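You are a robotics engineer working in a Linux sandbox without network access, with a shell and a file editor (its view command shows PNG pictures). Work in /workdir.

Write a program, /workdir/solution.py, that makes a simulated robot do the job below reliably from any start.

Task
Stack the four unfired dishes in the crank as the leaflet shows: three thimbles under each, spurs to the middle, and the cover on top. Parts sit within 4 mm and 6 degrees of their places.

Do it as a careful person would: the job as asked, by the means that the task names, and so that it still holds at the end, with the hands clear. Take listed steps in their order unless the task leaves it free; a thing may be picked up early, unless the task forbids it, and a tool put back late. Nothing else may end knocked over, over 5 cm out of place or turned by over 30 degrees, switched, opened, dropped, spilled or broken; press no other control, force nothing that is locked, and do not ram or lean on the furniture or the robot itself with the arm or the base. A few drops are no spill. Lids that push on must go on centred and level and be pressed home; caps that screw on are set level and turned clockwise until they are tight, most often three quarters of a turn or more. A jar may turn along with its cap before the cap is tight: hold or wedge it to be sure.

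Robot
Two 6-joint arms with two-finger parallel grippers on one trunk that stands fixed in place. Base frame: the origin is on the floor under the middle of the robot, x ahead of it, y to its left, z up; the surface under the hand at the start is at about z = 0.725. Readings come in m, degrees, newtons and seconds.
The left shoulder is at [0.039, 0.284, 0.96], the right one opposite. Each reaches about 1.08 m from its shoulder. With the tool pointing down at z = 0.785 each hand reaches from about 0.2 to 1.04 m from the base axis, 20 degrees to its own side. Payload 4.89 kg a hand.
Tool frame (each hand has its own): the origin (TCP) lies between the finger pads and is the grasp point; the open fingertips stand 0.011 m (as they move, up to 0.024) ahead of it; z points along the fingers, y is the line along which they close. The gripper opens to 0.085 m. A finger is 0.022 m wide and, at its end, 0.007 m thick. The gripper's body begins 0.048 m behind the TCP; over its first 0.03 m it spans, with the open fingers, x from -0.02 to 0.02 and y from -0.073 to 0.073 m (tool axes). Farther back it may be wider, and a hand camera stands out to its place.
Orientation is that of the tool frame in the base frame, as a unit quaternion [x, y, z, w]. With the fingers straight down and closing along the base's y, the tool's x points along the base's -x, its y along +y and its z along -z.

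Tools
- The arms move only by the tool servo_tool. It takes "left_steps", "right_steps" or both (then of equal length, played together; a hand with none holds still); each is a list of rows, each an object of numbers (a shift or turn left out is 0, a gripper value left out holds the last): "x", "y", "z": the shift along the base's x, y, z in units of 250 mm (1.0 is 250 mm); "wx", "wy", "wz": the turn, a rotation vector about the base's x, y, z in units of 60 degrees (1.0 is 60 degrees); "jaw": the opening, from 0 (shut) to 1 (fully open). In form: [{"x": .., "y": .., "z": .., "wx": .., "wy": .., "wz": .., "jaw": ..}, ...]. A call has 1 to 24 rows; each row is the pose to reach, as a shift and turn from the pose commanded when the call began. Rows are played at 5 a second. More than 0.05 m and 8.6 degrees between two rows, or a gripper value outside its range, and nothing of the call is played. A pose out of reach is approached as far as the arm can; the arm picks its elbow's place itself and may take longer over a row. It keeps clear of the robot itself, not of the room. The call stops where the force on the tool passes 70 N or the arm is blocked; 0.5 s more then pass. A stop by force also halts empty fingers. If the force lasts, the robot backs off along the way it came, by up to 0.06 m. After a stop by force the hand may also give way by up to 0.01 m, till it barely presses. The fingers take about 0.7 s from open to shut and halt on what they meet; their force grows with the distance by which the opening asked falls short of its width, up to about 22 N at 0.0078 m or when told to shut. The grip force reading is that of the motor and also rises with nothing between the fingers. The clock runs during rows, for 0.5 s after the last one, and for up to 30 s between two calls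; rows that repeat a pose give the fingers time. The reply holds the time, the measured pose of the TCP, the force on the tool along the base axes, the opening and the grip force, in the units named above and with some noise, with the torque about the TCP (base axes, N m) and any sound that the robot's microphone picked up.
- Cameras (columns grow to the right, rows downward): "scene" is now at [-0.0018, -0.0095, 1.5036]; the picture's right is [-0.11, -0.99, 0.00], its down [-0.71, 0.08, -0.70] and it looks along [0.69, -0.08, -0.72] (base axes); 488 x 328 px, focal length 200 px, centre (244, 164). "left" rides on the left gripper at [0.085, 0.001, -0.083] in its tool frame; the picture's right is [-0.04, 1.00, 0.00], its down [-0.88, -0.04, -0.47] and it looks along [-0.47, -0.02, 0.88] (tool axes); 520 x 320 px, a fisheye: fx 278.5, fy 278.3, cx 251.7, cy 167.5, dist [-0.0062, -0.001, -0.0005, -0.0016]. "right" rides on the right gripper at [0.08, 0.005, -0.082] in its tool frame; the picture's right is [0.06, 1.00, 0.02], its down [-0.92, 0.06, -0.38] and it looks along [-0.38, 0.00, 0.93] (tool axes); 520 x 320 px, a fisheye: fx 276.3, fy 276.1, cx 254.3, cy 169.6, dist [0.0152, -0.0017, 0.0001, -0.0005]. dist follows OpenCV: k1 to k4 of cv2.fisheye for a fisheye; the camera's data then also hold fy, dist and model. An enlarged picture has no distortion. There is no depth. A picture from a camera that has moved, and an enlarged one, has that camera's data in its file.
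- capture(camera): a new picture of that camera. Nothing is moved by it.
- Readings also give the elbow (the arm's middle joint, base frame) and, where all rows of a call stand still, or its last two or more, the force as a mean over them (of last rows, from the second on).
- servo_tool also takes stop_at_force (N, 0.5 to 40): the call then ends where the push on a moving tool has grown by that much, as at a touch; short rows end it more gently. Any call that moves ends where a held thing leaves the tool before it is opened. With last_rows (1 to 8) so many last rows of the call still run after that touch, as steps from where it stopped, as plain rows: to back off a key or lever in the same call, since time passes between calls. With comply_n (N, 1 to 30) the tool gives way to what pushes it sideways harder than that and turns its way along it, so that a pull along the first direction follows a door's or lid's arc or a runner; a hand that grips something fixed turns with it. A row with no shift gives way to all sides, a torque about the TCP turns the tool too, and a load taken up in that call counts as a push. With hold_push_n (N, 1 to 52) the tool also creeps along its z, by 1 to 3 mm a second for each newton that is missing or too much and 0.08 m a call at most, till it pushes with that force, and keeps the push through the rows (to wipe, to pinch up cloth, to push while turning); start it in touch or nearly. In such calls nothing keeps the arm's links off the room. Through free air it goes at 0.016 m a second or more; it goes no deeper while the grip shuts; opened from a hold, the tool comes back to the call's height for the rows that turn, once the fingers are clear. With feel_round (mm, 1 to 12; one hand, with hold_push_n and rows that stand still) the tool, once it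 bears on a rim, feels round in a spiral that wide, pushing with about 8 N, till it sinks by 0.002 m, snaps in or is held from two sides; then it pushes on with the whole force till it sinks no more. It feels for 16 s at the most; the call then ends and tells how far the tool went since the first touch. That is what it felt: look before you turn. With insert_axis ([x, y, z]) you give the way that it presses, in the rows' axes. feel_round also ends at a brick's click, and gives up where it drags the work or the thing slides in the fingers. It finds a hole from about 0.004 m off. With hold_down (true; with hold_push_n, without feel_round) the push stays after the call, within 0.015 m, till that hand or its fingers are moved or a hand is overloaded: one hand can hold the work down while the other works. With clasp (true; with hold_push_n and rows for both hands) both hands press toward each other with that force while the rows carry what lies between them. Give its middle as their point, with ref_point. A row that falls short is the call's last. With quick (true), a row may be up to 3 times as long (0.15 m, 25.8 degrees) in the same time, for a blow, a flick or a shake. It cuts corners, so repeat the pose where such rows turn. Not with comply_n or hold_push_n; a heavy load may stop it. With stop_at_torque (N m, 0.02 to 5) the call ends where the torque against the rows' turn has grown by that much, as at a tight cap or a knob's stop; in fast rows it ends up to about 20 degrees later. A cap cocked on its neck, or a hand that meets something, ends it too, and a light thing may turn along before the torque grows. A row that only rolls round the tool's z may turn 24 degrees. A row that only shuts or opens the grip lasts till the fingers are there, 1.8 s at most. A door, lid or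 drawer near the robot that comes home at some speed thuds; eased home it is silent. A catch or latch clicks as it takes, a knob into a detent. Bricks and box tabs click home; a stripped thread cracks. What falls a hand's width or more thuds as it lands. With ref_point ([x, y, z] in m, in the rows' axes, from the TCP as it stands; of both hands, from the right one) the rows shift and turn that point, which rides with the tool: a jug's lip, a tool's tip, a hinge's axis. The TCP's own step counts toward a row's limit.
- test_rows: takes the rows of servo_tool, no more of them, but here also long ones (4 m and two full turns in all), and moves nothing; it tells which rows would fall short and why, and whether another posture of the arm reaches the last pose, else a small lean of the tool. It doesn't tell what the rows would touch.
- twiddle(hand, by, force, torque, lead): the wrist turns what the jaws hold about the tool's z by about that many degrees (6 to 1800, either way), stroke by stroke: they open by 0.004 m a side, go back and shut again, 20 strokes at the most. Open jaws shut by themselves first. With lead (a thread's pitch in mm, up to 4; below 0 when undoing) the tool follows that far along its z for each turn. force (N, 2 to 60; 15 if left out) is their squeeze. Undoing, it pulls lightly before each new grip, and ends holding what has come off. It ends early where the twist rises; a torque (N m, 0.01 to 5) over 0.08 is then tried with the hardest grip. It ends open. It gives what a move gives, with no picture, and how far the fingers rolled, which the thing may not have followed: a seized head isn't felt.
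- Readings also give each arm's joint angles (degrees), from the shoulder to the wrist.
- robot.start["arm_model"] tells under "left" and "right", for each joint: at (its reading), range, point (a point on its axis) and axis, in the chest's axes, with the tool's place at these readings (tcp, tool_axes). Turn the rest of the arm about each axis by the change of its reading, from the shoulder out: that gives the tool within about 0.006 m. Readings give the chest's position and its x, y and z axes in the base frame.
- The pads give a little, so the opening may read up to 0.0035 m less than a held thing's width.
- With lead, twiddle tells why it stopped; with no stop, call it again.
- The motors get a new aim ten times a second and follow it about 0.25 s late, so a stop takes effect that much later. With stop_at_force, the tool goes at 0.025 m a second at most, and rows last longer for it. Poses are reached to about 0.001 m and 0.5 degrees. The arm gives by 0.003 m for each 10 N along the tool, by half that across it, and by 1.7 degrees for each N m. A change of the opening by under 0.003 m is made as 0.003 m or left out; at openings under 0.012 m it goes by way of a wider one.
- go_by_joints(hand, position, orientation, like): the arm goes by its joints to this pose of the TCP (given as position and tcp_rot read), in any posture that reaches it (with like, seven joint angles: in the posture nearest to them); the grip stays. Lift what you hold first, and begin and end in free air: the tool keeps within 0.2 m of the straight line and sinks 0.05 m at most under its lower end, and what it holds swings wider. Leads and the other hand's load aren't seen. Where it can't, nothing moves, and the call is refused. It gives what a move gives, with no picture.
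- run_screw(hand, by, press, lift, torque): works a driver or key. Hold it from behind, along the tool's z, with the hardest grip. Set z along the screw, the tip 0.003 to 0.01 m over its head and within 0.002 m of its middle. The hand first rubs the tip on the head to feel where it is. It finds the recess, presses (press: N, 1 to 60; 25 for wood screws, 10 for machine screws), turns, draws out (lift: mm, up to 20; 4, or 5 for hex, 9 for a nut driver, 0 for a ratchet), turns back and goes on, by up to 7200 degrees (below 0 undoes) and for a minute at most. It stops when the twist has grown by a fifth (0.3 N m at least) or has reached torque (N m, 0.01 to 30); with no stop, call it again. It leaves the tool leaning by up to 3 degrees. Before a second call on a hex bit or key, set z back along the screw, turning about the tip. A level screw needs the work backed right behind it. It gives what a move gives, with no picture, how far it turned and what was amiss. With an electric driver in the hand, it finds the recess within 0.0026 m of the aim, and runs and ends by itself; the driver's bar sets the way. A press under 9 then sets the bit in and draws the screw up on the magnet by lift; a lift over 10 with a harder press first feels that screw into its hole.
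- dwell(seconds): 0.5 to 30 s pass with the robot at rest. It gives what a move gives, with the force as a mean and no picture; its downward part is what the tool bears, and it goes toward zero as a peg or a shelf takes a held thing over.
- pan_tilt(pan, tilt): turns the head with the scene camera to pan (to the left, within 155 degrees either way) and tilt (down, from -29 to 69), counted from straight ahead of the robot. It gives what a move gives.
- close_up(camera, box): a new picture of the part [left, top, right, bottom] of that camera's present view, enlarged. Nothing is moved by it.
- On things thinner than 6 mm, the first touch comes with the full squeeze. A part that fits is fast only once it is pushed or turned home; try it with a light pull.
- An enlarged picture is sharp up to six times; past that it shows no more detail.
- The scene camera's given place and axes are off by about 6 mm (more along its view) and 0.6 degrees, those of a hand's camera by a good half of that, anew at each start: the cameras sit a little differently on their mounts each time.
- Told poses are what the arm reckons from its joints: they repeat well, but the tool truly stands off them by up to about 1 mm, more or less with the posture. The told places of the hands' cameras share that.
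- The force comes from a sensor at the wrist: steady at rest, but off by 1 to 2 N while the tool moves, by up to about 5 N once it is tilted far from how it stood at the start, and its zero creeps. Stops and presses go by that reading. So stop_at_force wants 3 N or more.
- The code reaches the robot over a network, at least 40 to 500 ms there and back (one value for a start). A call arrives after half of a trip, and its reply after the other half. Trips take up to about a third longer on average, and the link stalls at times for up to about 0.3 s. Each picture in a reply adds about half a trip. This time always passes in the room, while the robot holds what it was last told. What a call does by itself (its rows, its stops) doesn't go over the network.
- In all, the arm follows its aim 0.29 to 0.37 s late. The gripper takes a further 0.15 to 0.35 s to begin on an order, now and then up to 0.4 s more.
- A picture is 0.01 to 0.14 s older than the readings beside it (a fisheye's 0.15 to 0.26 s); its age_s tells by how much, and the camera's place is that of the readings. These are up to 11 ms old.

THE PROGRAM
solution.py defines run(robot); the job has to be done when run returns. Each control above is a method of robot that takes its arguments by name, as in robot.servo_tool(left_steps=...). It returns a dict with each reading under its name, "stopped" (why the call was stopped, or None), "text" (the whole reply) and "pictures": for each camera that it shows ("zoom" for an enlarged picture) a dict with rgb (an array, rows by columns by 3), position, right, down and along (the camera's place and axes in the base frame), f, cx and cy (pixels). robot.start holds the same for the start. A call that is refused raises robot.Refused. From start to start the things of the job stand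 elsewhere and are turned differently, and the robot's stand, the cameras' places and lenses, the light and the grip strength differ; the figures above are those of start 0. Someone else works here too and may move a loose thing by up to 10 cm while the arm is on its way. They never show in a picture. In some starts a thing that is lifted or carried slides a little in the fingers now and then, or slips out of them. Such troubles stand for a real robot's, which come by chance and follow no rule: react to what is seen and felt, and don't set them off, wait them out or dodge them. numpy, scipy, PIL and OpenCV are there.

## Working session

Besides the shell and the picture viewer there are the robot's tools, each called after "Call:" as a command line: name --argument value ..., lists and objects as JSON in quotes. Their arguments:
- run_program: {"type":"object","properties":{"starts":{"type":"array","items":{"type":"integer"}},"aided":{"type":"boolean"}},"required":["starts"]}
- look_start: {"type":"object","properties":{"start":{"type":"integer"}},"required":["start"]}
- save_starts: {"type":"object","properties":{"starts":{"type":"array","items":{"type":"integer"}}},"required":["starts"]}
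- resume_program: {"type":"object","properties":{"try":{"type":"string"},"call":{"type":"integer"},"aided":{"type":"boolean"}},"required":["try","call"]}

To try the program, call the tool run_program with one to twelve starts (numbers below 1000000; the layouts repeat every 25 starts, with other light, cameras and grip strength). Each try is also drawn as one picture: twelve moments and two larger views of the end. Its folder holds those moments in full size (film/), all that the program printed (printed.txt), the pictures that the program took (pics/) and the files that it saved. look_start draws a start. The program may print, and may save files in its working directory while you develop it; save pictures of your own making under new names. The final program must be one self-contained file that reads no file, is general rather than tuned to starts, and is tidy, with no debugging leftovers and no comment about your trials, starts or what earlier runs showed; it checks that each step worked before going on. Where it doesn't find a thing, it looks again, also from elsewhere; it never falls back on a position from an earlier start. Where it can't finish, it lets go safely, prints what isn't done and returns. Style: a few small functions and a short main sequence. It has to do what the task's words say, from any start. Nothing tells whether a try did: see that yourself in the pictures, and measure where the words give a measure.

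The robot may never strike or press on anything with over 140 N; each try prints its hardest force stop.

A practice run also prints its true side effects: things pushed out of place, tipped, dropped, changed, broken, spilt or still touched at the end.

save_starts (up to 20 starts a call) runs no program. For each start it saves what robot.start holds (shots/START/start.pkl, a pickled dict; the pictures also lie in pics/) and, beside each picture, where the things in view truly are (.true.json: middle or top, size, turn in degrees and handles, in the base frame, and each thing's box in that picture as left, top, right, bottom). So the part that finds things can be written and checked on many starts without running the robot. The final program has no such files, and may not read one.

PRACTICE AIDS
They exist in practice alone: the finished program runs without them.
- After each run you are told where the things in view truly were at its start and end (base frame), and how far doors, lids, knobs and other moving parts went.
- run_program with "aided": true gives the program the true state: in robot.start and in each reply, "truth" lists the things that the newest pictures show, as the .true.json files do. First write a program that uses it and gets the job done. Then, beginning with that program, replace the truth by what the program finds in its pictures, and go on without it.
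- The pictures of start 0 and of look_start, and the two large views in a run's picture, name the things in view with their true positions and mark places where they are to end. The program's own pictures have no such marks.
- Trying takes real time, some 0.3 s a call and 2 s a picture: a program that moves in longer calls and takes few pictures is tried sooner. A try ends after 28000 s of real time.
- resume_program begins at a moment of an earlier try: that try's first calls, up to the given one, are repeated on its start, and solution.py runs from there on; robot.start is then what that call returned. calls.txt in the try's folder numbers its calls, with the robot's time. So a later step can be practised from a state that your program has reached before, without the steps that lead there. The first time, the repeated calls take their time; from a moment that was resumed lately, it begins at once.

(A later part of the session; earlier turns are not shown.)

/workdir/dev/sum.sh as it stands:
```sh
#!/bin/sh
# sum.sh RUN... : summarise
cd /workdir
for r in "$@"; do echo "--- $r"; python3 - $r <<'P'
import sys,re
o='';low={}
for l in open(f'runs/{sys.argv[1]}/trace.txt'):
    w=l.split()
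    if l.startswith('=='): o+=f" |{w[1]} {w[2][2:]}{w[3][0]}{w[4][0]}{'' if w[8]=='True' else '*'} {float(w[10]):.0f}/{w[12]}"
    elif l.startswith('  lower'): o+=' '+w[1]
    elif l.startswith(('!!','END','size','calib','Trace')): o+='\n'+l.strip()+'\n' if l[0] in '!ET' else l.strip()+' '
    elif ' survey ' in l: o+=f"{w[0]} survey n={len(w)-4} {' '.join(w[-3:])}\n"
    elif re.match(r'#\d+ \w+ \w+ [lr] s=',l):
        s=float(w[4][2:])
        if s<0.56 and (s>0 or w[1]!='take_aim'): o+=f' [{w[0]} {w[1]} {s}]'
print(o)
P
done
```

View /workdir/v/d.png

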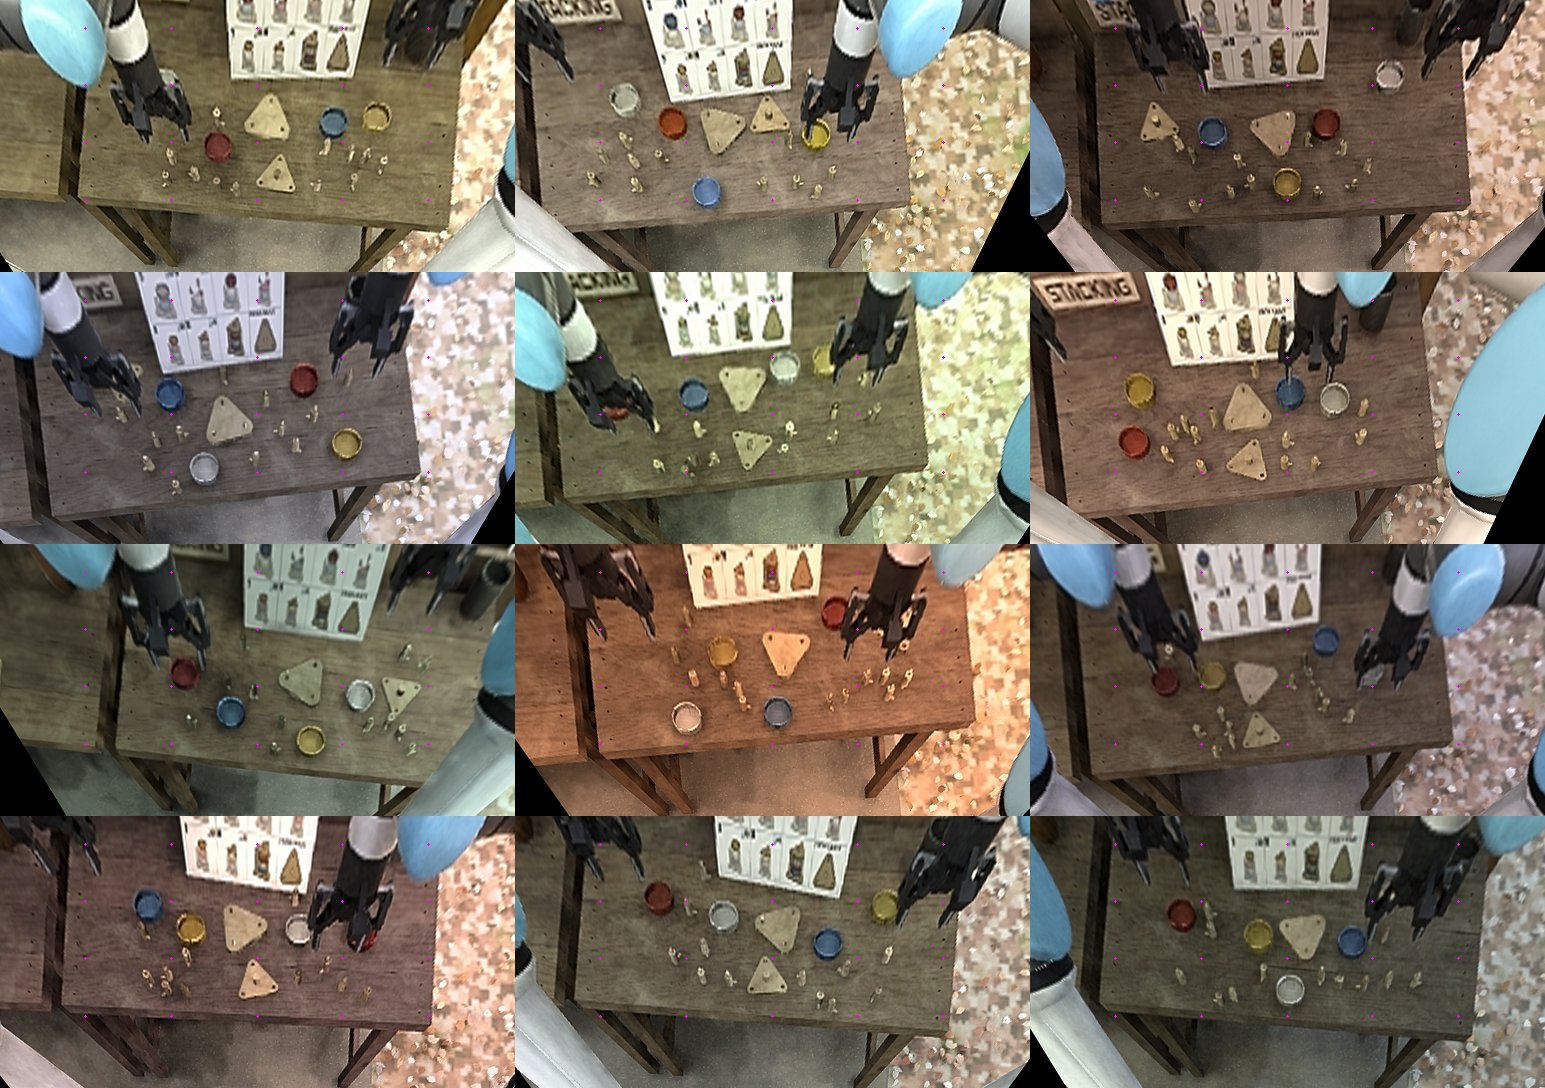

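Call:
run_program --starts '[62,30,31,36,51,53,54,57,58,59]' --aided true

```text
start 62: the program ran to its end; ended at 1369 s after 531 calls; force stops 0; side effects: none; picture: runs/027_start62/film.png
truly, at the start (base frame, m): crank base middle [0.922, 0.027, 0.736], turned -14.0 degrees; kiln thimble middle [0.679, 0.312, 0.745], turned 168.0 degrees; kiln thimble middle [0.699, -0.285, 0.745], turned -132.0 degrees; kiln thimble middle [0.682, 0.25, 0.745], turned 84.0 degrees; unfired dish middle [0.747, 0.198, 0.735], turned 42.0 degrees; kiln thimble middle [0.697, -0.094, 0.745], turned 102.0 degrees; kiln thimble middle [0.856, 0.304, 0.745], turned 41.0 degrees; kiln thimble middle [0.692, -0.404, 0.745], turned -32.0 degrees; unfired dish middle [0.898, 0.177, 0.735], turned -144.0 degrees; kiln thimble middle [0.695, 0.452, 0.745], turned -142.0 degrees; kiln thimble middle [0.787, -0.105, 0.745], turned 136.0 degrees; kiln thimble middle [0.767, 0.383, 0.745], turned -6.0 degrees; unfired dish middle [0.952, -0.356, 0.735], turned 74.0 degrees; kiln thimble middle [1.023, -0.199, 0.745], turned -33.0 degrees; kiln thimble middle [0.909, 0.38, 0.745], turned -29.0 degrees; kiln thimble middle [0.856, -0.26, 0.745], turned 122.0 degrees
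truly, at the end (base frame, m): crank base middle [0.922, 0.027, 0.736], turned -14.0 degrees; kiln thimble middle [0.956, -0.024, 0.816], turned 136.0 degrees; kiln thimble middle [0.931, 0.064, 0.757], turned -103.0 degrees; kiln thimble middle [0.931, 0.063, 0.787], turned -104.0 degrees; unfired dish middle [0.918, 0.013, 0.754], turned 26.0 degrees; kiln thimble middle [0.956, -0.024, 0.846], turned 136.0 degrees; kiln thimble middle [0.868, -0.002, 0.787], turned 16.0 degrees; kiln thimble middle [0.867, -0.002, 0.846], turned 16.0 degrees; unfired dish middle [0.919, 0.012, 0.784], turned -156.0 degrees; kiln thimble middle [0.868, -0.002, 0.757], turned 16.0 degrees; kiln thimble middle [0.957, -0.024, 0.787], turned 136.0 degrees; kiln thimble middle [0.93, 0.063, 0.816], turned -104.0 degrees; unfired dish middle [0.918, 0.012, 0.813], turned 90.0 degrees; kiln thimble middle [0.868, -0.002, 0.816], turned 16.0 degrees; kiln thimble middle [0.93, 0.064, 0.846], turned -104.0 degrees; kiln thimble middle [0.957, -0.024, 0.757], turned 136.0 degrees
the left hand did not get there: stopped in row 6 (left hand): the held thing left the tool; the commanded pose is now the measured one; looking again

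start 30: the program ran to its end; ended at 1048 s after 454 calls; force stops 0; side effects: none; picture: runs/027_start30/film.png
truly, at the start (base frame, m): crank base middle [0.817, 0.135, 0.732], turned -82.0 degrees; kiln thimble middle [0.709, 0.305, 0.741], turned 166.0 degrees; kiln thimble middle [0.611, 0.287, 0.741], turned 17.0 degrees; kiln thimble middle [0.744, 0.337, 0.741], turned -169.0 degrees; unfired dish middle [0.862, -0.019, 0.731], turned -65.0 degrees; kiln thimble middle [0.811, -0.273, 0.741], turned -50.0 degrees; kiln thimble middle [0.77, 0.243, 0.741], turned 168.0 degrees; kiln thimble middle [0.62, -0.106, 0.741], turned -61.0 degrees; unfired dish middle [0.689, 0.515, 0.731], turned 143.0 degrees; kiln thimble middle [0.728, 0.377, 0.741], turned -29.0 degrees; kiln thimble middle [0.94, 0.103, 0.741], turned 43.0 degrees; kiln thimble middle [0.621, -0.006, 0.741], turned -80.0 degrees; unfired dish middle [0.835, -0.17, 0.731], turned 141.0 degrees; kiln thimble middle [0.695, -0.011, 0.741], turned -90.0 degrees; kiln thimble middle [0.644, 0.398, 0.741], turned -138.0 degrees; kiln thimble middle [0.713, -0.258, 0.741], turned 40.0 degrees
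truly, at the end (base frame, m): crank base middle [0.817, 0.135, 0.732], turned -82.0 degrees; kiln thimble middle [0.858, 0.141, 0.85], turned -171.0 degrees; kiln thimble middle [0.781, 0.081, 0.818], turned 68.0 degrees; kiln thimble middle [0.858, 0.141, 0.818], turned -171.0 degrees; unfired dish middle [0.801, 0.134, 0.751], turned -59.0 degrees; kiln thimble middle [0.766, 0.178, 0.755], turned -50.0 degrees; kiln thimble middle [0.858, 0.141, 0.755], turned -171.0 degrees; kiln thimble middle [0.767, 0.178, 0.85], turned -51.0 degrees; unfired dish middle [0.802, 0.133, 0.783], turned 105.0 degrees; kiln thimble middle [0.767, 0.178, 0.787], turned -51.0 degrees; kiln thimble middle [0.78, 0.08, 0.755], turned 70.0 degrees; kiln thimble middle [0.766, 0.178, 0.818], turned -52.0 degrees; unfired dish middle [0.802, 0.133, 0.815], turned 166.0 degrees; kiln thimble middle [0.781, 0.081, 0.85], turned 68.0 degrees; kiln thimble middle [0.858, 0.141, 0.787], turned -172.0 degrees; kiln thimble middle [0.78, 0.081, 0.787], turned 69.0 degrees

start 31: the program ran to its end; ended at 1193 s after 501 calls; force stops 0; side effects: none; picture: runs/027_start31/film.png
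truly, at the start (base frame, m): crank base middle [0.818, -0.163, 0.727], turned -5.0 degrees; kiln thimble middle [0.579, -0.073, 0.736], turned -70.0 degrees; kiln thimble middle [0.671, -0.471, 0.736], turned 160.0 degrees; kiln thimble middle [0.676, -0.097, 0.736], turned -43.0 degrees; unfired dish middle [0.764, -0.372, 0.726], turned 55.0 degrees; kiln thimble middle [0.874, -0.597, 0.736], turned 36.0 degrees; kiln thimble middle [0.811, 0.09, 0.736], turned -165.0 degrees; kiln thimble middle [0.657, -0.398, 0.736], turned 141.0 degrees; unfired dish middle [0.705, 0.079, 0.726], turned -95.0 degrees; kiln thimble middle [0.671, 0.214, 0.736], turned -38.0 degrees; kiln thimble middle [0.577, -0.552, 0.736], turned -95.0 degrees; kiln thimble middle [0.942, 0.029, 0.736], turned -120.0 degrees; unfired dish middle [0.842, 0.241, 0.726], turned 83.0 degrees; kiln thimble middle [0.91, -0.536, 0.736], turned -119.0 degrees; kiln thimble middle [0.772, -0.003, 0.736], turned -136.0 degrees; kiln thimble middle [0.631, -0.513, 0.736], turned -170.0 degrees
truly, at the end (base frame, m): crank base middle [0.818, -0.163, 0.727], turned -5.0 degrees; kiln thimble middle [0.821, -0.123, 0.781], turned -96.0 degrees; kiln thimble middle [0.861, -0.212, 0.843], turned 145.0 degrees; kiln thimble middle [0.766, -0.201, 0.781], turned 25.0 degrees; unfired dish middle [0.816, -0.178, 0.746], turned 77.0 degrees; kiln thimble middle [0.766, -0.202, 0.75], turned 24.0 degrees; kiln thimble middle [0.862, -0.211, 0.75], turned 144.0 degrees; kiln thimble middle [0.862, -0.212, 0.812], turned 145.0 degrees; unfired dish middle [0.817, -0.179, 0.777], turned -115.0 degrees; kiln thimble middle [0.821, -0.123, 0.812], turned -95.0 degrees; kiln thimble middle [0.862, -0.212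, 0.781], turned 145.0 degrees; unfired dish middle [0.815, -0.179, 0.808], turned 63.0 degrees; kiln thimble middle [0.822, -0.123, 0.75], turned -93.0 degrees; kiln thimble middle [0.766, -0.201, 0.843], turned 25.0 degrees; kiln thimble middle [0.822, -0.123, 0.843], turned -95.0 degrees; unfired dish middle [0.816, -0.178, 0.839], turned 88.0 degrees
the thimble has slipped; looking again

start 36: the program ran to its end; ended at 171 s after 73 calls; force stops 0; side effects: none; picture: runs/027_start36/film.png
truly, at the start (base frame, m): crank base middle [0.843, -0.063, 0.743], turned 97.0 degrees; kiln thimble middle [0.718, 0.358, 0.751], turned 5.0 degrees; kiln thimble middle [0.708, -0.118, 0.751], turned 171.0 degrees; kiln thimble middle [0.649, 0.178, 0.751], turned -146.0 degrees; unfired dish middle [0.825, -0.225, 0.741], turned 66.0 degrees; kiln thimble middle [0.693, -0.349, 0.751], turned -177.0 degrees; kiln thimble middle [0.722, 0.077, 0.751], turned 156.0 degrees; kiln thimble middle [0.685, -0.259, 0.751], turned 98.0 degrees; unfired dish middle [0.664, -0.014, 0.741], turned 170.0 degrees; kiln thimble middle [0.869, 0.259, 0.751], turned 92.0 degrees; kiln thimble middle [0.696, -0.177, 0.751], turned 29.0 degrees; kiln thimble middle [0.932, 0.256, 0.751], turned -80.0 degrees; unfired dish middle [0.923, 0.355, 0.741], turned 166.0 degrees; kiln thimble middle [0.849, -0.336, 0.751], turned 167.0 degrees; kiln thimble middle [0.637, 0.231, 0.751], turned 84.0 degrees; kiln thimble middle [0.695, -0.444, 0.751], turned -93.0 degrees
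truly, at the end (base frame, m): crank base middle [0.843, -0.063, 0.743], turned 97.0 degrees; kiln thimble middle [0.718, 0.358, 0.751], turned 5.0 degrees; kiln thimble middle [0.708, -0.118, 0.751], turned 171.0 degrees; kiln thimble middle [0.649, 0.178, 0.751], turned -146.0 degrees; unfired dish middle [0.825, -0.225, 0.741], turned 66.0 degrees; kiln thimble middle [0.693, -0.349, 0.751], turned -177.0 degrees; kiln thimble middle [0.722, 0.077, 0.751], turned 156.0 degrees; kiln thimble middle [0.685, -0.259, 0.751], turned 98.0 degrees; unfired dish middle [0.664, -0.014, 0.741], turned 170.0 degrees; kiln thimble middle [0.869, 0.259, 0.751], turned 92.0 degrees; kiln thimble middle [0.696, -0.177, 0.751], turned 29.0 degrees; kiln thimble middle [0.932, 0.256, 0.751], turned -80.0 degrees; unfired dish middle [0.923, 0.355, 0.741], turned 166.0 degrees; kiln thimble middle [0.849, -0.336, 0.751], turned 167.0 degrees; kiln thimble middle [0.637, 0.231, 0.751], turned 84.0 degrees; kiln thimble middle [0.695, -0.444, 0.751], turned -93.0 degrees
the base is not to be seen; looking again
the base is not to be seen; looking again
the base is not to be seen; looking again
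Not done, the parts and the leaflet are not all to be found. Left to stack: {'cover': 1, 'dish': 4, 'thimble': 12}

start 51: the program ran to its end; ended at 1402 s after 486 calls; force stops 0; side effects: none; picture: runs/027_start51/film.png
truly, at the start (base frame, m): crank base middle [0.827, 0.168, 0.73], turned 77.0 degrees; kiln thimble middle [0.735, 0.367, 0.739], turned -87.0 degrees; kiln thimble middle [0.617, -0.163, 0.739], turned 119.0 degrees; kiln thimble middle [0.638, 0.46, 0.739], turned 123.0 degrees; unfired dish middle [0.937, 0.494, 0.729], turned 54.0 degrees; kiln thimble middle [0.651, 0.023, 0.739], turned 59.0 degrees; kiln thimble middle [0.798, 0.489, 0.739], turned -37.0 degrees; kiln thimble middle [1.015, -0.138, 0.739], turned -9.0 degrees; unfired dish middle [0.619, 0.215, 0.729], turned 37.0 degrees; kiln thimble middle [0.659, 0.607, 0.739], turned 97.0 degrees; kiln thimble middle [0.655, -0.101, 0.739], turned -85.0 degrees; kiln thimble middle [0.73, 0.47, 0.739], turned 40.0 degrees; unfired dish middle [0.858, 0.332, 0.729], turned 28.0 degrees; kiln thimble middle [0.796, -0.072, 0.739], turned -154.0 degrees; kiln thimble middle [0.747, 0.57, 0.739], turned 8.0 degrees; kiln thimble middle [0.687, -0.221, 0.739], turned -44.0 degrees
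truly, at the end (base frame, m): crank base middle [0.827, 0.168, 0.73], turned 77.0 degrees; kiln thimble middle [0.88, 0.204, 0.752], turned -134.0 degrees; kiln thimble middle [0.858, 0.112, 0.783], turned 107.0 degrees; kiln thimble middle [0.858, 0.112, 0.752], turned 107.0 degrees; unfired dish middle [0.842, 0.165, 0.749], turned 39.0 degrees; kiln thimble middle [0.858, 0.112, 0.813], turned 107.0 degrees; kiln thimble middle [0.88, 0.204, 0.844], turned -134.0 degrees; kiln thimble middle [0.79, 0.176, 0.844], turned -13.0 degrees; unfired dish middle [0.843, 0.165, 0.779], turned 39.0 degrees; kiln thimble middle [0.859, 0.112, 0.844], turned 107.0 degrees; kiln thimble middle [0.88, 0.205, 0.813], turned -133.0 degrees; kiln thimble middle [0.789, 0.176, 0.752], turned -13.0 degrees; unfired dish middle [0.842, 0.165, 0.81], turned 13.0 degrees; kiln thimble middle [0.88, 0.204, 0.783], turned -133.0 degrees; kiln thimble middle [0.79, 0.177, 0.783], turned -13.0 degrees; kiln thimble middle [0.79, 0.176, 0.813], turned -13.0 degrees

start 53: the program ran to its end; ended at 1218 s after 469 calls; force stops 0; side effects: none; picture: runs/027_start53/film.png
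truly, at the start (base frame, m): crank base middle [0.789, 0.112, 0.732], turned -75.0 degrees; kiln thimble middle [0.928, 0.118, 0.741], turned -163.0 degrees; kiln thimble middle [0.688, -0.132, 0.741], turned -122.0 degrees; kiln thimble middle [0.731, 0.259, 0.741], turned -56.0 degrees; unfired dish middle [0.866, 0.303, 0.731], turned 168.0 degrees; kiln thimble middle [0.797, -0.183, 0.741], turned 75.0 degrees; kiln thimble middle [0.541, 0.283, 0.741], turned 135.0 degrees; kiln thimble middle [0.858, -0.025, 0.741], turned 2.0 degrees; unfired dish middle [0.611, 0.184, 0.731], turned 23.0 degrees; kiln thimble middle [0.713, 0.354, 0.741], turned 47.0 degrees; kiln thimble middle [0.93, -0.306, 0.741], turned 9.0 degrees; kiln thimble middle [0.793, 0.474, 0.741], turned 97.0 degrees; unfired dish middle [0.916, -0.157, 0.731], turned 93.0 degrees; kiln thimble middle [0.645, 0.015, 0.741], turned 63.0 degrees; kiln thimble middle [0.623, 0.382, 0.741], turned 121.0 degrees; kiln thimble middle [0.749, -0.072, 0.741], turned 94.0 degrees
truly, at the end (base frame, m): crank base middle [0.789, 0.113, 0.732], turned -75.0 degrees; kiln thimble middle [0.828, 0.123, 0.755], turned -164.0 degrees; kiln thimble middle [0.828, 0.123, 0.817], turned -164.0 degrees; kiln thimble middle [0.733, 0.148, 0.817], turned -44.0 degrees; unfired dish middle [0.774, 0.109, 0.751], turned 150.0 degrees; kiln thimble middle [0.76, 0.054, 0.755], turned 76.0 degrees; kiln thimble middle [0.76, 0.055, 0.848], turned 75.0 degrees; kiln thimble middle [0.76, 0.054, 0.786], turned 75.0 degrees; unfired dish middle [0.773, 0.109, 0.782], turned 22.0 degrees; kiln thimble middle [0.828, 0.123, 0.848], turned -165.0 degrees; kiln thimble middle [0.828, 0.123, 0.786], turned -165.0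 degrees; unfired dish middle [0.774, 0.108, 0.814], turned 108.0 degrees; kiln thimble middle [0.76, 0.054, 0.817], turned 75.0 degrees; kiln thimble middle [0.734, 0.147, 0.848], turned -44.0 degrees; kiln thimble middle [0.733, 0.148, 0.786], turned -44.0 degrees; unfired dish middle [0.773, 0.11, 0.845], turned 111.0 degrees

start 54: the program ran to its end; ended at 1259 s after 510 calls; force stops 0; side effects: none; picture: runs/027_start54/film.png
truly, at the start (base frame, m): crank base middle [0.879, 0.122, 0.734], turned 89.0 degrees; kiln thimble middle [0.638, 0.295, 0.743], turned 68.0 degrees; kiln thimble middle [0.808, -0.196, 0.743], turned 2.0 degrees; kiln thimble middle [0.631, 0.223, 0.743], turned 128.0 degrees; unfired dish middle [0.829, 0.569, 0.733], turned 19.0 degrees; kiln thimble middle [0.713, -0.193, 0.743], turned 75.0 degrees; kiln thimble middle [0.612, 0.409, 0.743], turned -11.0 degrees; kiln thimble middle [0.664, -0.02, 0.743], turned 61.0 degrees; unfired dish middle [0.954, -0.024, 0.733], turned 44.0 degrees; kiln thimble middle [0.587, 0.309, 0.743], turned -90.0 degrees; kiln thimble middle [0.92, -0.295, 0.743], turned 64.0 degrees; kiln thimble middle [0.763, 0.432, 0.743], turned 19.0 degrees; unfired dish middle [0.86, 0.292, 0.733], turned -79.0 degrees; kiln thimble middle [0.799, -0.332, 0.743], turned 49.0 degrees; kiln thimble middle [0.739, 0.269, 0.743], turned -70.0 degrees; kiln thimble middle [0.734, -0.049, 0.743], turned -91.0 degrees
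truly, at the end (base frame, m): crank base middle [0.879, 0.122, 0.734], turned 89.0 degrees; kiln thimble middle [0.921, 0.073, 0.82], turned 119.0 degrees; kiln thimble middle [0.838, 0.124, 0.788], turned -1.0 degrees; kiln thimble middle [0.925, 0.17, 0.851], turned -121.0 degrees; unfired dish middle [0.894, 0.122, 0.754], turned -14.0 degrees; kiln thimble middle [0.921, 0.073, 0.757], turned 119.0 degrees; kiln thimble middle [0.838, 0.123, 0.82], turned -1.0 degrees; kiln thimble middle [0.921, 0.073, 0.788], turned 119.0 degrees; unfired dish middle [0.894, 0.123, 0.785], turned 57.0 degrees; kiln thimble middle [0.924, 0.171, 0.757], turned -121.0 degrees; kiln thimble middle [0.838, 0.124, 0.851], turned -2.0 degrees; kiln thimble middle [0.838, 0.123, 0.757], turned -1.0 degrees; unfired dish middle [0.894, 0.122, 0.816], turned -88.0 degrees; kiln thimble middle [0.921, 0.073, 0.851], turned 119.0 degrees; kiln thimble middle [0.924, 0.171, 0.788], turned -121.0 degrees; kiln thimble middle [0.925, 0.17, 0.82], turned -121.0 degrees
the right hand did not get there: stopped in row 5 (right hand): the held thing left the tool; the commanded pose is now the measured one; looking again

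start 57: the program ran to its end; ended at 1241 s after 495 calls; force stops 0; side effects: none; picture: runs/027_start57/film.png
truly, at the start (base frame, m): crank base middle [0.9, -0.037, 0.744], turned -35.0 degrees; kiln thimble middle [0.99, 0.274, 0.752], turned -164.0 degrees; kiln thimble middle [0.742, -0.254, 0.752], turned -37.0 degrees; kiln thimble middle [0.871, 0.32, 0.752], turned 38.0 degrees; unfired dish middle [0.661, 0.279, 0.742], turned 127.0 degrees; kiln thimble middle [0.746, -0.405, 0.752], turned -113.0 degrees; kiln thimble middle [0.796, 0.158, 0.752], turned 12.0 degrees; kiln thimble middle [0.807, -0.385, 0.752], turned -22.0 degrees; unfired dish middle [0.683, -0.025, 0.742], turned -16.0 degrees; kiln thimble middle [0.761, 0.111, 0.752], turned 54.0 degrees; kiln thimble middle [0.797, -0.33, 0.752], turned -94.0 degrees; kiln thimble middle [0.709, 0.085, 0.752], turned -96.0 degrees; unfired dish middle [1.016, -0.22, 0.742], turned -180.0 degrees; kiln thimble middle [0.712, -0.201, 0.752], turned -139.0 degrees; kiln thimble middle [0.796, 0.261, 0.752], turned 48.0 degrees; kiln thimble middle [0.789, -0.455, 0.752], turned 157.0 degrees
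truly, at the end (base frame, m): crank base middle [0.9, -0.037, 0.744], turned -35.0 degrees; kiln thimble middle [0.923, -0.004, 0.766], turned -124.0 degrees; kiln thimble middle [0.837, -0.046, 0.796], turned -5.0 degrees; kiln thimble middle [0.837, -0.046, 0.766], turned -5.0 degrees; unfired dish middle [0.893, -0.05, 0.762], turned 107.0 degrees; kiln thimble middle [0.923, -0.004, 0.796], turned -124.0 degrees; kiln thimble middle [0.915, -0.099, 0.857], turned 115.0 degrees; kiln thimble middle [0.837, -0.046, 0.827], turned -5.0 degrees; unfired dish middle [0.891, -0.05, 0.793], turned -22.0 degrees; kiln thimble middle [0.836, -0.046, 0.857], turned -5.0 degrees; kiln thimble middle [0.923, -0.004, 0.827], turned -124.0 degrees; kiln thimble middle [0.923, -0.004, 0.857], turned -125.0 degrees; unfired dish middle [0.891, -0.05, 0.823], turned 174.0 degrees; kiln thimble middle [0.915, -0.098, 0.796], turned 115.0 degrees; kiln thimble middle [0.915, -0.099, 0.827], turned 116.0 degrees; kiln thimble middle [0.915, -0.099, 0.766], turned 115.0 degrees

start 58: the program ran to its end; ended at 2014 s after 720 calls; force stops 0; side effects: none; picture: runs/027_start58/film.png
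truly, at the start (base frame, m): crank base middle [0.817, 0.11, 0.728], turned 78.0 degrees; kiln thimble middle [0.652, 0.3, 0.736], turned -92.0 degrees; kiln thimble middle [0.82, -0.03, 0.736], turned -149.0 degrees; kiln thimble middle [0.614, 0.185, 0.736], turned -179.0 degrees; unfired dish middle [0.864, -0.3, 0.726], turned -91.0 degrees; kiln thimble middle [0.736, -0.136, 0.736], turned 96.0 degrees; kiln thimble middle [0.584, 0.239, 0.736], turned -36.0 degrees; kiln thimble middle [0.697, -0.222, 0.736], turned 107.0 degrees; unfired dish middle [0.967, -0.148, 0.726], turned 31.0 degrees; kiln thimble middle [0.657, 0.201, 0.736], turned 130.0 degrees; kiln thimble middle [0.889, -0.072, 0.736], turned -168.0 degrees; kiln thimble middle [0.924, 0.404, 0.736], turned 98.0 degrees; unfired dish middle [0.831, 0.421, 0.726], turned -152.0 degrees; kiln thimble middle [0.832, -0.091, 0.736], turned -122.0 degrees; kiln thimble middle [0.717, 0.225, 0.736], turned 20.0 degrees; kiln thimble middle [0.778, -0.12, 0.736], turned -56.0 degrees
truly, at the end (base frame, m): crank base middle [0.817, 0.11, 0.728], turned 78.0 degrees; kiln thimble middle [0.869, 0.147, 0.779], turned -132.0 degrees; kiln thimble middle [0.868, 0.146, 0.749], turned -133.0 degrees; kiln thimble middle [0.87, 0.147, 0.838], turned -131.0 degrees; unfired dish middle [0.832, 0.108, 0.746], turned -59.0 degrees; kiln thimble middle [0.847, 0.058, 0.809], turned 106.0 degrees; kiln thimble middle [0.869, 0.147, 0.808], turned -131.0 degrees; kiln thimble middle [0.849, 0.055, 0.779], turned 108.0 degrees; unfired dish middle [0.835, 0.107, 0.775], turned 50.0 degrees; kiln thimble middle [0.79, 0.115, 0.809], turned -16.0 degrees; kiln thimble middle [0.849, 0.056, 0.749], turned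 108.0 degrees; kiln thimble middle [0.78, 0.117, 0.749], turned -12.0 degrees; unfired dish middle [0.837, 0.108, 0.802], turned -168.0 degrees; kiln thimble middle [0.677, -0.166, 0.736], turned -133.0 degrees; kiln thimble middle [0.779, 0.117, 0.779], turned -12.0 degrees; kiln thimble middle [0.585, 0.216, 0.736], turned -33.0 degrees
the left hand did not get there: stopped in row 7 (left hand): the held thing left the tool; the commanded pose is now the measured one; looking again
the left hand did not get there: stopped in row 7 (left hand): the held thing left the tool; the commanded pose is now the measured one; looking again
the fingers did not close on the dish; looking again
the left hand did not get there: stopped in row 5 (left hand): the held thing left the tool; the commanded pose is now the measured one; looking again
the left hand did not get there: it fell short; looking again
the left hand did not get there: it fell short; looking again
the left hand did not get there: stopped in row 7 (left hand): the held thing left the tool; the commanded pose is now the measured one; looking again
the thimble has slipped; looking again
the thimble does not go home; looking again
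the thimble does not go home; looking again
Not done, a thimble could not be stacked. Left to stack: {'cover': 1, 'dish': 1, 'thimble': 2}

start 59: the program ran to its end; ended at 1400 s after 561 calls; force stops 0; side effects: none; picture: runs/027_start59/film.png
truly, at the start (base frame, m): crank base middle [0.898, 0.047, 0.736], turned -174.0 degrees; kiln thimble middle [0.871, 0.395, 0.745], turned -128.0 degrees; kiln thimble middle [0.706, -0.292, 0.745], turned -25.0 degrees; kiln thimble middle [0.675, 0.321, 0.745], turned 135.0 degrees; unfired dish middle [0.966, 0.384, 0.735], turned 105.0 degrees; kiln thimble middle [0.727, -0.138, 0.745], turned -37.0 degrees; kiln thimble middle [0.782, 0.247, 0.745], turned -170.0 degrees; kiln thimble middle [0.669, -0.367, 0.745], turned -12.0 degrees; unfired dish middle [0.884, -0.138, 0.735], turned -59.0 degrees; kiln thimble middle [0.729, 0.321, 0.745], turned 102.0 degrees; kiln thimble middle [1.0, -0.116, 0.745], turned 48.0 degrees; kiln thimble middle [0.708, 0.379, 0.745], turned -164.0 degrees; unfired dish middle [0.872, -0.352, 0.735], turned -105.0 degrees; kiln thimble middle [1.018, -0.281, 0.745], turned 78.0 degrees; kiln thimble middle [0.68, 0.257, 0.745], turned 27.0 degrees; kiln thimble middle [0.76, -0.226, 0.745], turned 136.0 degrees
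truly, at the end (base frame, m): crank base middle [0.898, 0.047, 0.736], turned -174.0 degrees; kiln thimble middle [0.941, 0.095, 0.789], turned -144.0 degrees; kiln thimble middle [0.902, 0.008, 0.851], turned 96.0 degrees; kiln thimble middle [0.902, 0.007, 0.789], turned 96.0 degrees; unfired dish middle [0.897, 0.063, 0.755], turned 82.0 degrees; kiln thimble middle [0.846, 0.085, 0.758], turned -24.0 degrees; kiln thimble middle [0.942, 0.096, 0.851], turned -144.0 degrees; kiln thimble middle [0.846, 0.086, 0.789], turned -23.0 degrees; unfired dish middle [0.896, 0.063, 0.786], turned -54.0 degrees; kiln thimble middle [0.941, 0.096, 0.82], turned -144.0 degrees; kiln thimble middle [0.902, 0.008, 0.82], turned 96.0 degrees; kiln thimble middle [0.846, 0.086, 0.82], turned -23.0 degrees; unfired dish middle [0.898, 0.064, 0.817], turned -78.0 degrees; kiln thimble middle [0.902, 0.007, 0.758], turned 96.0 degrees; kiln thimble middle [0.941, 0.095, 0.758], turned -144.0 degrees; kiln thimble middle [0.846, 0.086, 0.851], turned -24.0 degrees
the thimble is not where it was; looking again
```

```bash
cd /workdir; cat runs/027_start36/trace.txt | cut -c1-200; ls runs/027_start36/pics | head -40; cat dev/case.py
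```

```text
  #3 t=6.5 l [ 338.9  656.8 1059. ] F [-0.9, 1.2, -0.8] w 0.0853 
  #4 t=8.4 l [330.5 679.8 979.8] F [0.3, 0.6, 0.2] w 0.0853 
  #5 t=13.9 r [ 329.7 -679.8  983.8] F [0.5, 0.9, 0.0] w 0.0853 
  #6 t=15.2 r [ 329.8 -679.7  980.2] F [-0.7, -1.0, 0.9] w 0.0853 
  #18 t=47.4 r [ 502.7 -485.1  991.7] F [-2.2, 0.1, 0.4] w 0.0853 
  #19 t=52.9 r [ 823.2 -123.5  992.3] F [-0.1, -0.1, 0.3] w 0.0853 
  #20 t=55.0 r [888.3 -49.8 992.4] F [-0.4, 0.6, 0.0] w 0.0853 
#21 find_base base r s=0.28 [867.  -51.7 705.2] -53.2 d [-38.6  -7.2 -19.6] [ 0.   0.  -0.3]
!! #21 MISHAP the base is not to be seen
  #23 t=62.2 r [ 543.4 -438.5  992.4] F [-0.1, 0.3, 0.0] w 0.0853 
  #24 t=66.1 r [ 329.7 -680.8  979.8] F [0.0, 0.2, -0.3] w 0.0853 
  #41 t=104.1 r [ 671.2 -287.7  992.1] F [-0.5, -0.2, -0.1] w 0.0853 
  #42 t=108.0 r [882.2 -45.  992.8] F [-0.9, 0.8, 0.4] w 0.0853 
#43 find_base base r s=0.29 [867.8 -51.6 712.1] -52.9 d [-31.2 -11.6 -13.1] [0.  0.  0.1]
!! #43 MISHAP the base is not to be seen
  #45 t=115.3 r [ 541.1 -437.   992.2] F [0.2, 0.3, -0.2] w 0.0853 
  #46 t=119.2 r [ 329.5 -680.   981. ] F [-0.1, 0.6, 0.4] w 0.0853 
  #68 t=155.5 r [ 677.4 -293.6  991.2] F [0.1, 0.2, 0.2] w 0.0853 
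  #69 t=159.4 r [892.1 -54.5 992.5] F [-0.9, 0.9, -0.5] w 0.0853 
#70 find_base base r s=0.28 [867.  -51.4 706.3] -53.1 d [-42.5  -1.7 -18.6] [ 0.   0.  -0.4]
!! #70 MISHAP the base is not to be seen
!! #71 MISHAP the parts and the leaflet are not all to be found
  #72 t=166.6 r [ 544.5 -441.1  993. ] F [-0.6, 0.3, -0.2] w 0.0853 
  #73 t=170.5 r [ 330.4 -680.1  979.6] F [-0.1, 0.4, -0.8] w 0.0853 
000_left.json
000_left.png
000_right.json
000_right.png
000_scene.json
000_scene.png
001_zoom.json
001_zoom.png
002_zoom.json
002_zoom.png
009_scene.json
009_scene.png
010_zoom.json
010_zoom.png
011_zoom.json
011_zoom.png
012_zoom.json
012_zoom.png
013_zoom.json
013_zoom.png
014_zoom.json
014_zoom.png
015_zoom.json
015_zoom.png
016_zoom.json
016_zoom.png
017_zoom.json
017_zoom.png
018_zoom.json
018_zoom.png
019_zoom.json
019_zoom.png
025_zoom.json
025_zoom.png
030_scene.json
030_scene.png
031_zoom.json
031_zoom.png
032_zoom.json
032_zoom.png
"""case.py RUN CALL... [-v]: picture and overlay -> v/d.png"""
import sys,pickle
sys.path.insert(0,'dev')
from replay import *
M=module(None,True); R=Fake(sys.argv[1])
tiles=[]; cases={c['call']:c for c in pickle.load(open(f'runs/{sys.argv[1]}/cases.pkl','rb'))[0]}
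for n in [int(a) for a in sys.argv[2:] if a.isdigit()]:
    rgb=np.array(Image.open(R.files.get((n-1,'zoom')) or R.files[n-1,'scene']).convert('RGB'))
    if n in cases:
        c=cases[n]; pic=M.Picture(rgb,*c['cam']); sh,g,span,slack,hide=c['args']; g=list(g.astype(float))
        if '-v' in sys.argv:
            for p,s in M.match(pic,sh,g,span,hide,keep=6):
                q,t=M.fit(pic,sh,p,slack,hide); print(n,'%.2f'%s,p[:3,3]*1000,yaw(p),'-> %.2f'%t,q[:3,3]*1000,yaw(q))
        rgb=draw(M,pic,sh,c['pose'],hide)
    tiles.append(cv2.resize(rgb,(420,420)))
while len(tiles)>3 and len(tiles)%3: tiles.append(tiles[0]*0)
Image.fromarray(np.vstack([np.hstack(tiles[i:i+3]) for i in range(0,len(tiles),3)])).save('v/d.png')
```

```bash
cd /workdir && dev/sum.sh 027_start58
```

```text
--- 027_start58
size 0.9729 height 0.7156 calib (True, [-3.3, -2.5, 0.8]) (True, [1.1, 1.3, 0.3]) #50 survey n=17 t0.72 t0.72 t0.71
 |#53 0tl 34/25 0.0 |#72 1tl -146/25 0.3 |#92 2tl 146/25
!! #97 MISHAP the left hand did not get there: stopped in row 7 (left hand): the held thing left the tool; the commanded pose is now the measured one
#127 survey n=15 t0.71 t0.71 t1.00
 |#135 2tl 169/25 0.0 |#163 3dr -60/25 0.2 |#191 4tl 146/25 -0.2 |#211 5tl 11/25 -0.5 |#235 6tr -34/25 0.4 |#259 7dr -45/25 -0.3 |#288 8tl 169/25
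!! #293 MISHAP the left hand did not get there: stopped in row 7 (left hand): the held thing left the tool; the commanded pose is now the measured one
#317 survey n=9 t0.70 t0.66 t1.00
 |#320 8tl* 0/-21 -0.1 |#333 8tl 146/25 -0.1 |#355 9tl 79/25 0.3 |#380 10tr -34/25 0.1 |#407 11dl -15/25
!! #411 MISHAP the fingers did not close on the dish
#434 survey n=6 t0.77 t0.69 t1.00
 |#439 11dl 30/25 -0.3 |#465 12tl 34/25 0.0 |#486 13tl 79/25
!! #491 MISHAP the left hand did not get there: stopped in row 5 (left hand): the held thing left the tool; the commanded pose is now the measured one

!! #500 MISHAP the left hand did not get there: it fell short

!! #501 MISHAP the left hand did not get there: it fell short
 [#509 look_at 0.0]#527 survey n=4 c0.84 t0.82 t0.78
 |#533 13tl* 0/-35 [#536 pick 0.5] -0.3 |#553 13tr* 180/60 0.1 |#569 13tl -34/25
!! #574 MISHAP the left hand did not get there: stopped in row 7 (left hand): the held thing left the tool; the commanded pose is now the measured one
#597 survey n=4 c0.83 t0.77 t0.71
 |#600 13tl* 180/60 [#607 check_hold 0.34]
!! #607 MISHAP the thimble has slipped
 0.0#630 survey n=4 c0.84 t0.79 t0.65
 |#634 13tl* 0/-33 -0.2 |#650 13tr 11/25 [#658 take_aim 0.23] [#661 take_aim 0.2] [#664 take_aim 0.19] [#667 take_aim 0.26]
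!! #667 MISHAP the thimble does not go home
 -0.4#691 survey n=4 c0.84 t0.79 t0.77
 |#695 13tr -11/25 [#703 take_aim 0.23] [#706 take_aim 0.17] [#709 take_aim 0.22] [#712 take_aim 0.19]
!! #712 MISHAP the thimble does not go home

!! #712 MISHAP a thimble could not be stacked
 -0.8
```

```bash
cd /workdir && python3 dev/case.py 027_start36 21 43 70 -v; cat dev/replay.py | head -80
```

```text
21 2.41 [868.9 -51.8 706.8] -52.9 -> 0.28 [867.  -51.8 705.2] -53.2
21 2.24 [868.9 -51.8 700.8] -52.9 -> 0.27 [867.2 -51.  702.3] -53.2
21 2.14 [869.8 -52.7 712.8] -52.9 -> 0.23 [868.  -52.  709.4] -53.6
21 2.10 [873.4 -54.2 736.8] -52.9 -> 0.24 [873.4 -53.6 734.7] -53.1
21 2.10 [874.2 -51.5 724.8] -52.9 -> 0.24 [873.9 -51.  724.6] -53.1
21 2.06 [872.4 -51.6 718.8] -52.9 -> 0.24 [872.7 -51.  720.8] -53.0
43 2.57 [868.4 -52.1 713.3] -53.0 -> 0.29 [867.8 -51.6 712.2] -52.9
43 2.41 [869.3 -52.9 719.3] -53.0 -> 0.29 [868.2 -52.3 717. ] -53.2
43 2.39 [870.  -50.2 707.3] -53.0 -> 0.26 [869.  -49.9 707.7] -53.3
43 2.18 [873.6 -51.8 731.3] -53.0 -> 0.24 [873.7 -51.1 731.5] -53.2
43 2.18 [868.3 -50.3 701.3] -53.0 -> 0.27 [868.2 -50.3 707.3] -53.0
43 2.13 [872.7 -51.  725.3] -53.0 -> 0.24 [873.1 -50.8 727.4] -53.2
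70 2.43 [868.  -52.2 706.9] -52.6 -> 0.28 [867.  -51.3 706.3] -53.1
70 2.27 [868.9 -51.3 700.9] -52.6 -> 0.27 [867.3 -50.3 703.2] -53.1
70 2.21 [868.9 -53.  712.9] -52.6 -> 0.27 [867.2 -51.9 709.5] -53.2
70 2.21 [872.6 -56.4 748.9] -52.6 -> 0.39 [872.4 -58.4 750.9] -52.9
70 2.13 [874.2 -51.1 724.9] -52.6 -> 0.24 [874.3 -50.5 724.7] -53.0
70 2.07 [874.3 -52.8 730.9] -52.6 -> 0.23 [874.4 -52.1 731.5] -53.1
"""replay.py RUN [-n: use present src] [-v] ; saves overlays of every locate in v/ov/"""
import sys,pickle,glob,os,types,time,shutil,numpy as np,cv2
from PIL import Image
np.set_printoptions(precision=1,suppress=True,linewidth=220)
class End(BaseException): pass
def module(run,new):
    src=''.join(open(f).read() for f in sorted(glob.glob('src/*.py'))) if new else open(f'runs/{run}/solution.py').read().split('\n_run = run')[0]
    M=types.ModuleType('sol'); sys.modules['sol']=M; exec(compile(src,'solution.py','exec'),M.__dict__); return M
class Fake:
    class Refused(Exception): pass
    def __init__(s,run,verbose=False):
        s.start,s.log=pickle.load(open(f'runs/{run}/log.pkl','rb')); s.i=0; s.cases=[]; s.verbose=verbose; s.truth=s.start.get('truth')
        fs=[f for f in sorted(glob.glob(f'runs/{run}/pics/*.png'),key=lambda f:int(os.path.basename(f).split('_')[0])) if not os.path.basename(f).startswith('000')]
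        s.files={}
        for i,(n,k,r) in enumerate(s.log):
            if isinstance(r,dict):
                for c in r['pictures']: s.files[i,c]=fs.pop(0)
    def reply(s,i):
        r=dict(s.log[i][2]); r['pictures']={c:dict(v,rgb=np.array(Image.open(s.files[i,c]).convert('RGB'))) for c,v in r['pictures'].items()}
        return r
    def __getattr__(s,name):
        def call(**kw):
            if s.i>=len(s.log): raise End('log ends')
            n,k,r=s.log[s.i]; s.i+=1
            if n!=name: raise End(f'diverged at {s.i}: {n} vs {name}')
            if isinstance(r,str): print('  REFUSED',r); raise s.Refused(r)
            r=s.reply(s.i-1)
            if r.get('truth'): s.truth=r['truth']
            if n=='servo_tool':
                h='left' if 'left_steps' in k else 'right'
                extra=[l for l in r['text'].split('\n') if not l.startswith(('time_s','left_','right_','chest','head','left joints','right joints'))]
                if s.verbose or extra: print(f'  #{s.i} t={r["time_s"]} {h[0]}',np.array(r[h+'_position'])*1000,'F',r[h+'_force'],'w',r[h+'_gripper_width'],' '.join(extra).replace('the force on the tool changed by as much as was asked','TOUCH').replace("; the commanded pose now lies on the row's line, as far along as the tool got",'')[:200])
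            return r
        return call
def draw(M,pic,shape,pose,hide=(),im=None,col=(255,0,255)):
    im=np.ascontiguousarray(pic.rgb.clip(0,255).astype(np.uint8)) if im is None else im
    for u,v in pic.project(M.outline(pic,shape,pose,hide)[0]): cv2.circle(im,(int(u*16),int(v*16)),10,col,-1,cv2.LINE_AA,4)
    return im
def yaw(p): return round(float(np.degrees(np.arctan2(p[1,0],p[0,0]))),1)
def trace(M,R,out):
    shutil.rmtree(out,ignore_errors=True); os.makedirs(out); last={}
    loc=M.locate
    def locate(pic,shape,guesses,span,slack,hide=()):
        p,s=loc(pic,shape,guesses,span,slack,hide); f=sys._getframe(1); guess=f.f_locals["part"].pose if "part" in f.f_locals else guesses[len(guesses)//2]; who=f.f_code.co_name
        if who in('sight','read_leaflet'):
            if who=='sight':
                g=f.f_back
                while g.f_code.co_name.startswith('<'): g=g.f_back
                who=g.f_code.co_name+' '+f.f_locals['part'].kind.name+' '+f.f_locals['arm'].side[0]
                R.cases.append(dict(call=R.i,who=g.f_code.co_name,kind=f.f_locals['part'].kind.name,size=f.f_locals['part'].size,file=R.files[R.i-1,'zoom'],cam=(pic.position,pic.axes,pic.f,(pic.matrix@pic.axes[2])[:2]),args=(shape,guesses,span,slack,hide),pose=p,score=s,truth=R.truth,prior=guess,tool=f.f_locals['arm'].pose))
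            d,t=M.difference(p,guess)
            print(f'#{R.i} {who} s={s:.2f}',p[:3,3]*1000,yaw(p),'d',d*1000,t)
            Image.fromarray(draw(M,pic,shape,p,hide)).save(f'{out}/{R.i}.png',compress_level=1)
        else: last[id(p)]=s; last['pic']=pic; last.setdefault('keep',[]).append(p)
        return p,s
    M.locate=locate
    def wrap(name,after,owner=M):
        if not hasattr(owner,name): return
        fn=getattr(owner,name)
        def w(*a,**k):
            r=fn(*a,**k); after(r,*a,**k); return r
        setattr(owner,name,w)
    def sv(r,b,*a,**k):
        ps=[p for p in [b.base,*b.loose] if p]; im=None
        print(f'#{R.i} survey',r,' '.join(f'{p.kind.name[0]}{p.score:.2f}' for p in ps))
        P=lambda p:(p.kind.name,p.pose,p.size,p.score,p.colour)
        pickle.dump(dict(h=b.height,size=b.size,se=b.scene_error,base=P(b.base),leaflet=b.leaflet,area=b.area,loose=[P(p) for p in b.loose],stacked=[P(p) for p in b.stacked],eyes=[a.eye_error for a in b.arms]),open(f'{out}/state{R.i}.pkl','wb'))
        for p in ps: im=draw(M,last['pic'],p.shape,p.pose,im=im)
        if im is not None: Image.fromarray(im).save(f'{out}/survey{R.i}.png',compress_level=1)
    wrap('survey',sv)
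    wrap('calibrate',lambda r,a:R.i<3 and print('calib',a.calibrated,a.eye_error*1000),M.Arm)
    wrap('find_base',lambda r,b:print('size %.4f height %.4f'%(b.size,b.height)))
    wrap('look_over',lambda r,b:print('order',(r*100).round().tolist()))
    pk=M.pick
    def pick(b,c,*a,**k):
        t=c.part.pose@c.grip
        print(f'== #{R.i} n={len(b.stacked)} {c.part.kind.name} {c.arm.side} cost {c.cost:.1f} final {c.final} rel {yaw(c.grip)} lean {np.degrees(np.arcsin(t[2,0])):.0f} head {yaw(t)}->{yaw(c.goal@c.grip)} goal',c.goal[:3,3]*1000,yaw(c.goal))
        return pk(b,c,*a,**k)
    M.pick=pick
    wrap('lower',lambda r,a,*x,**k:print(f'  lower {r*1000:.1f} F',a.reply[a.side+'_force'],'w',a.opening))
```

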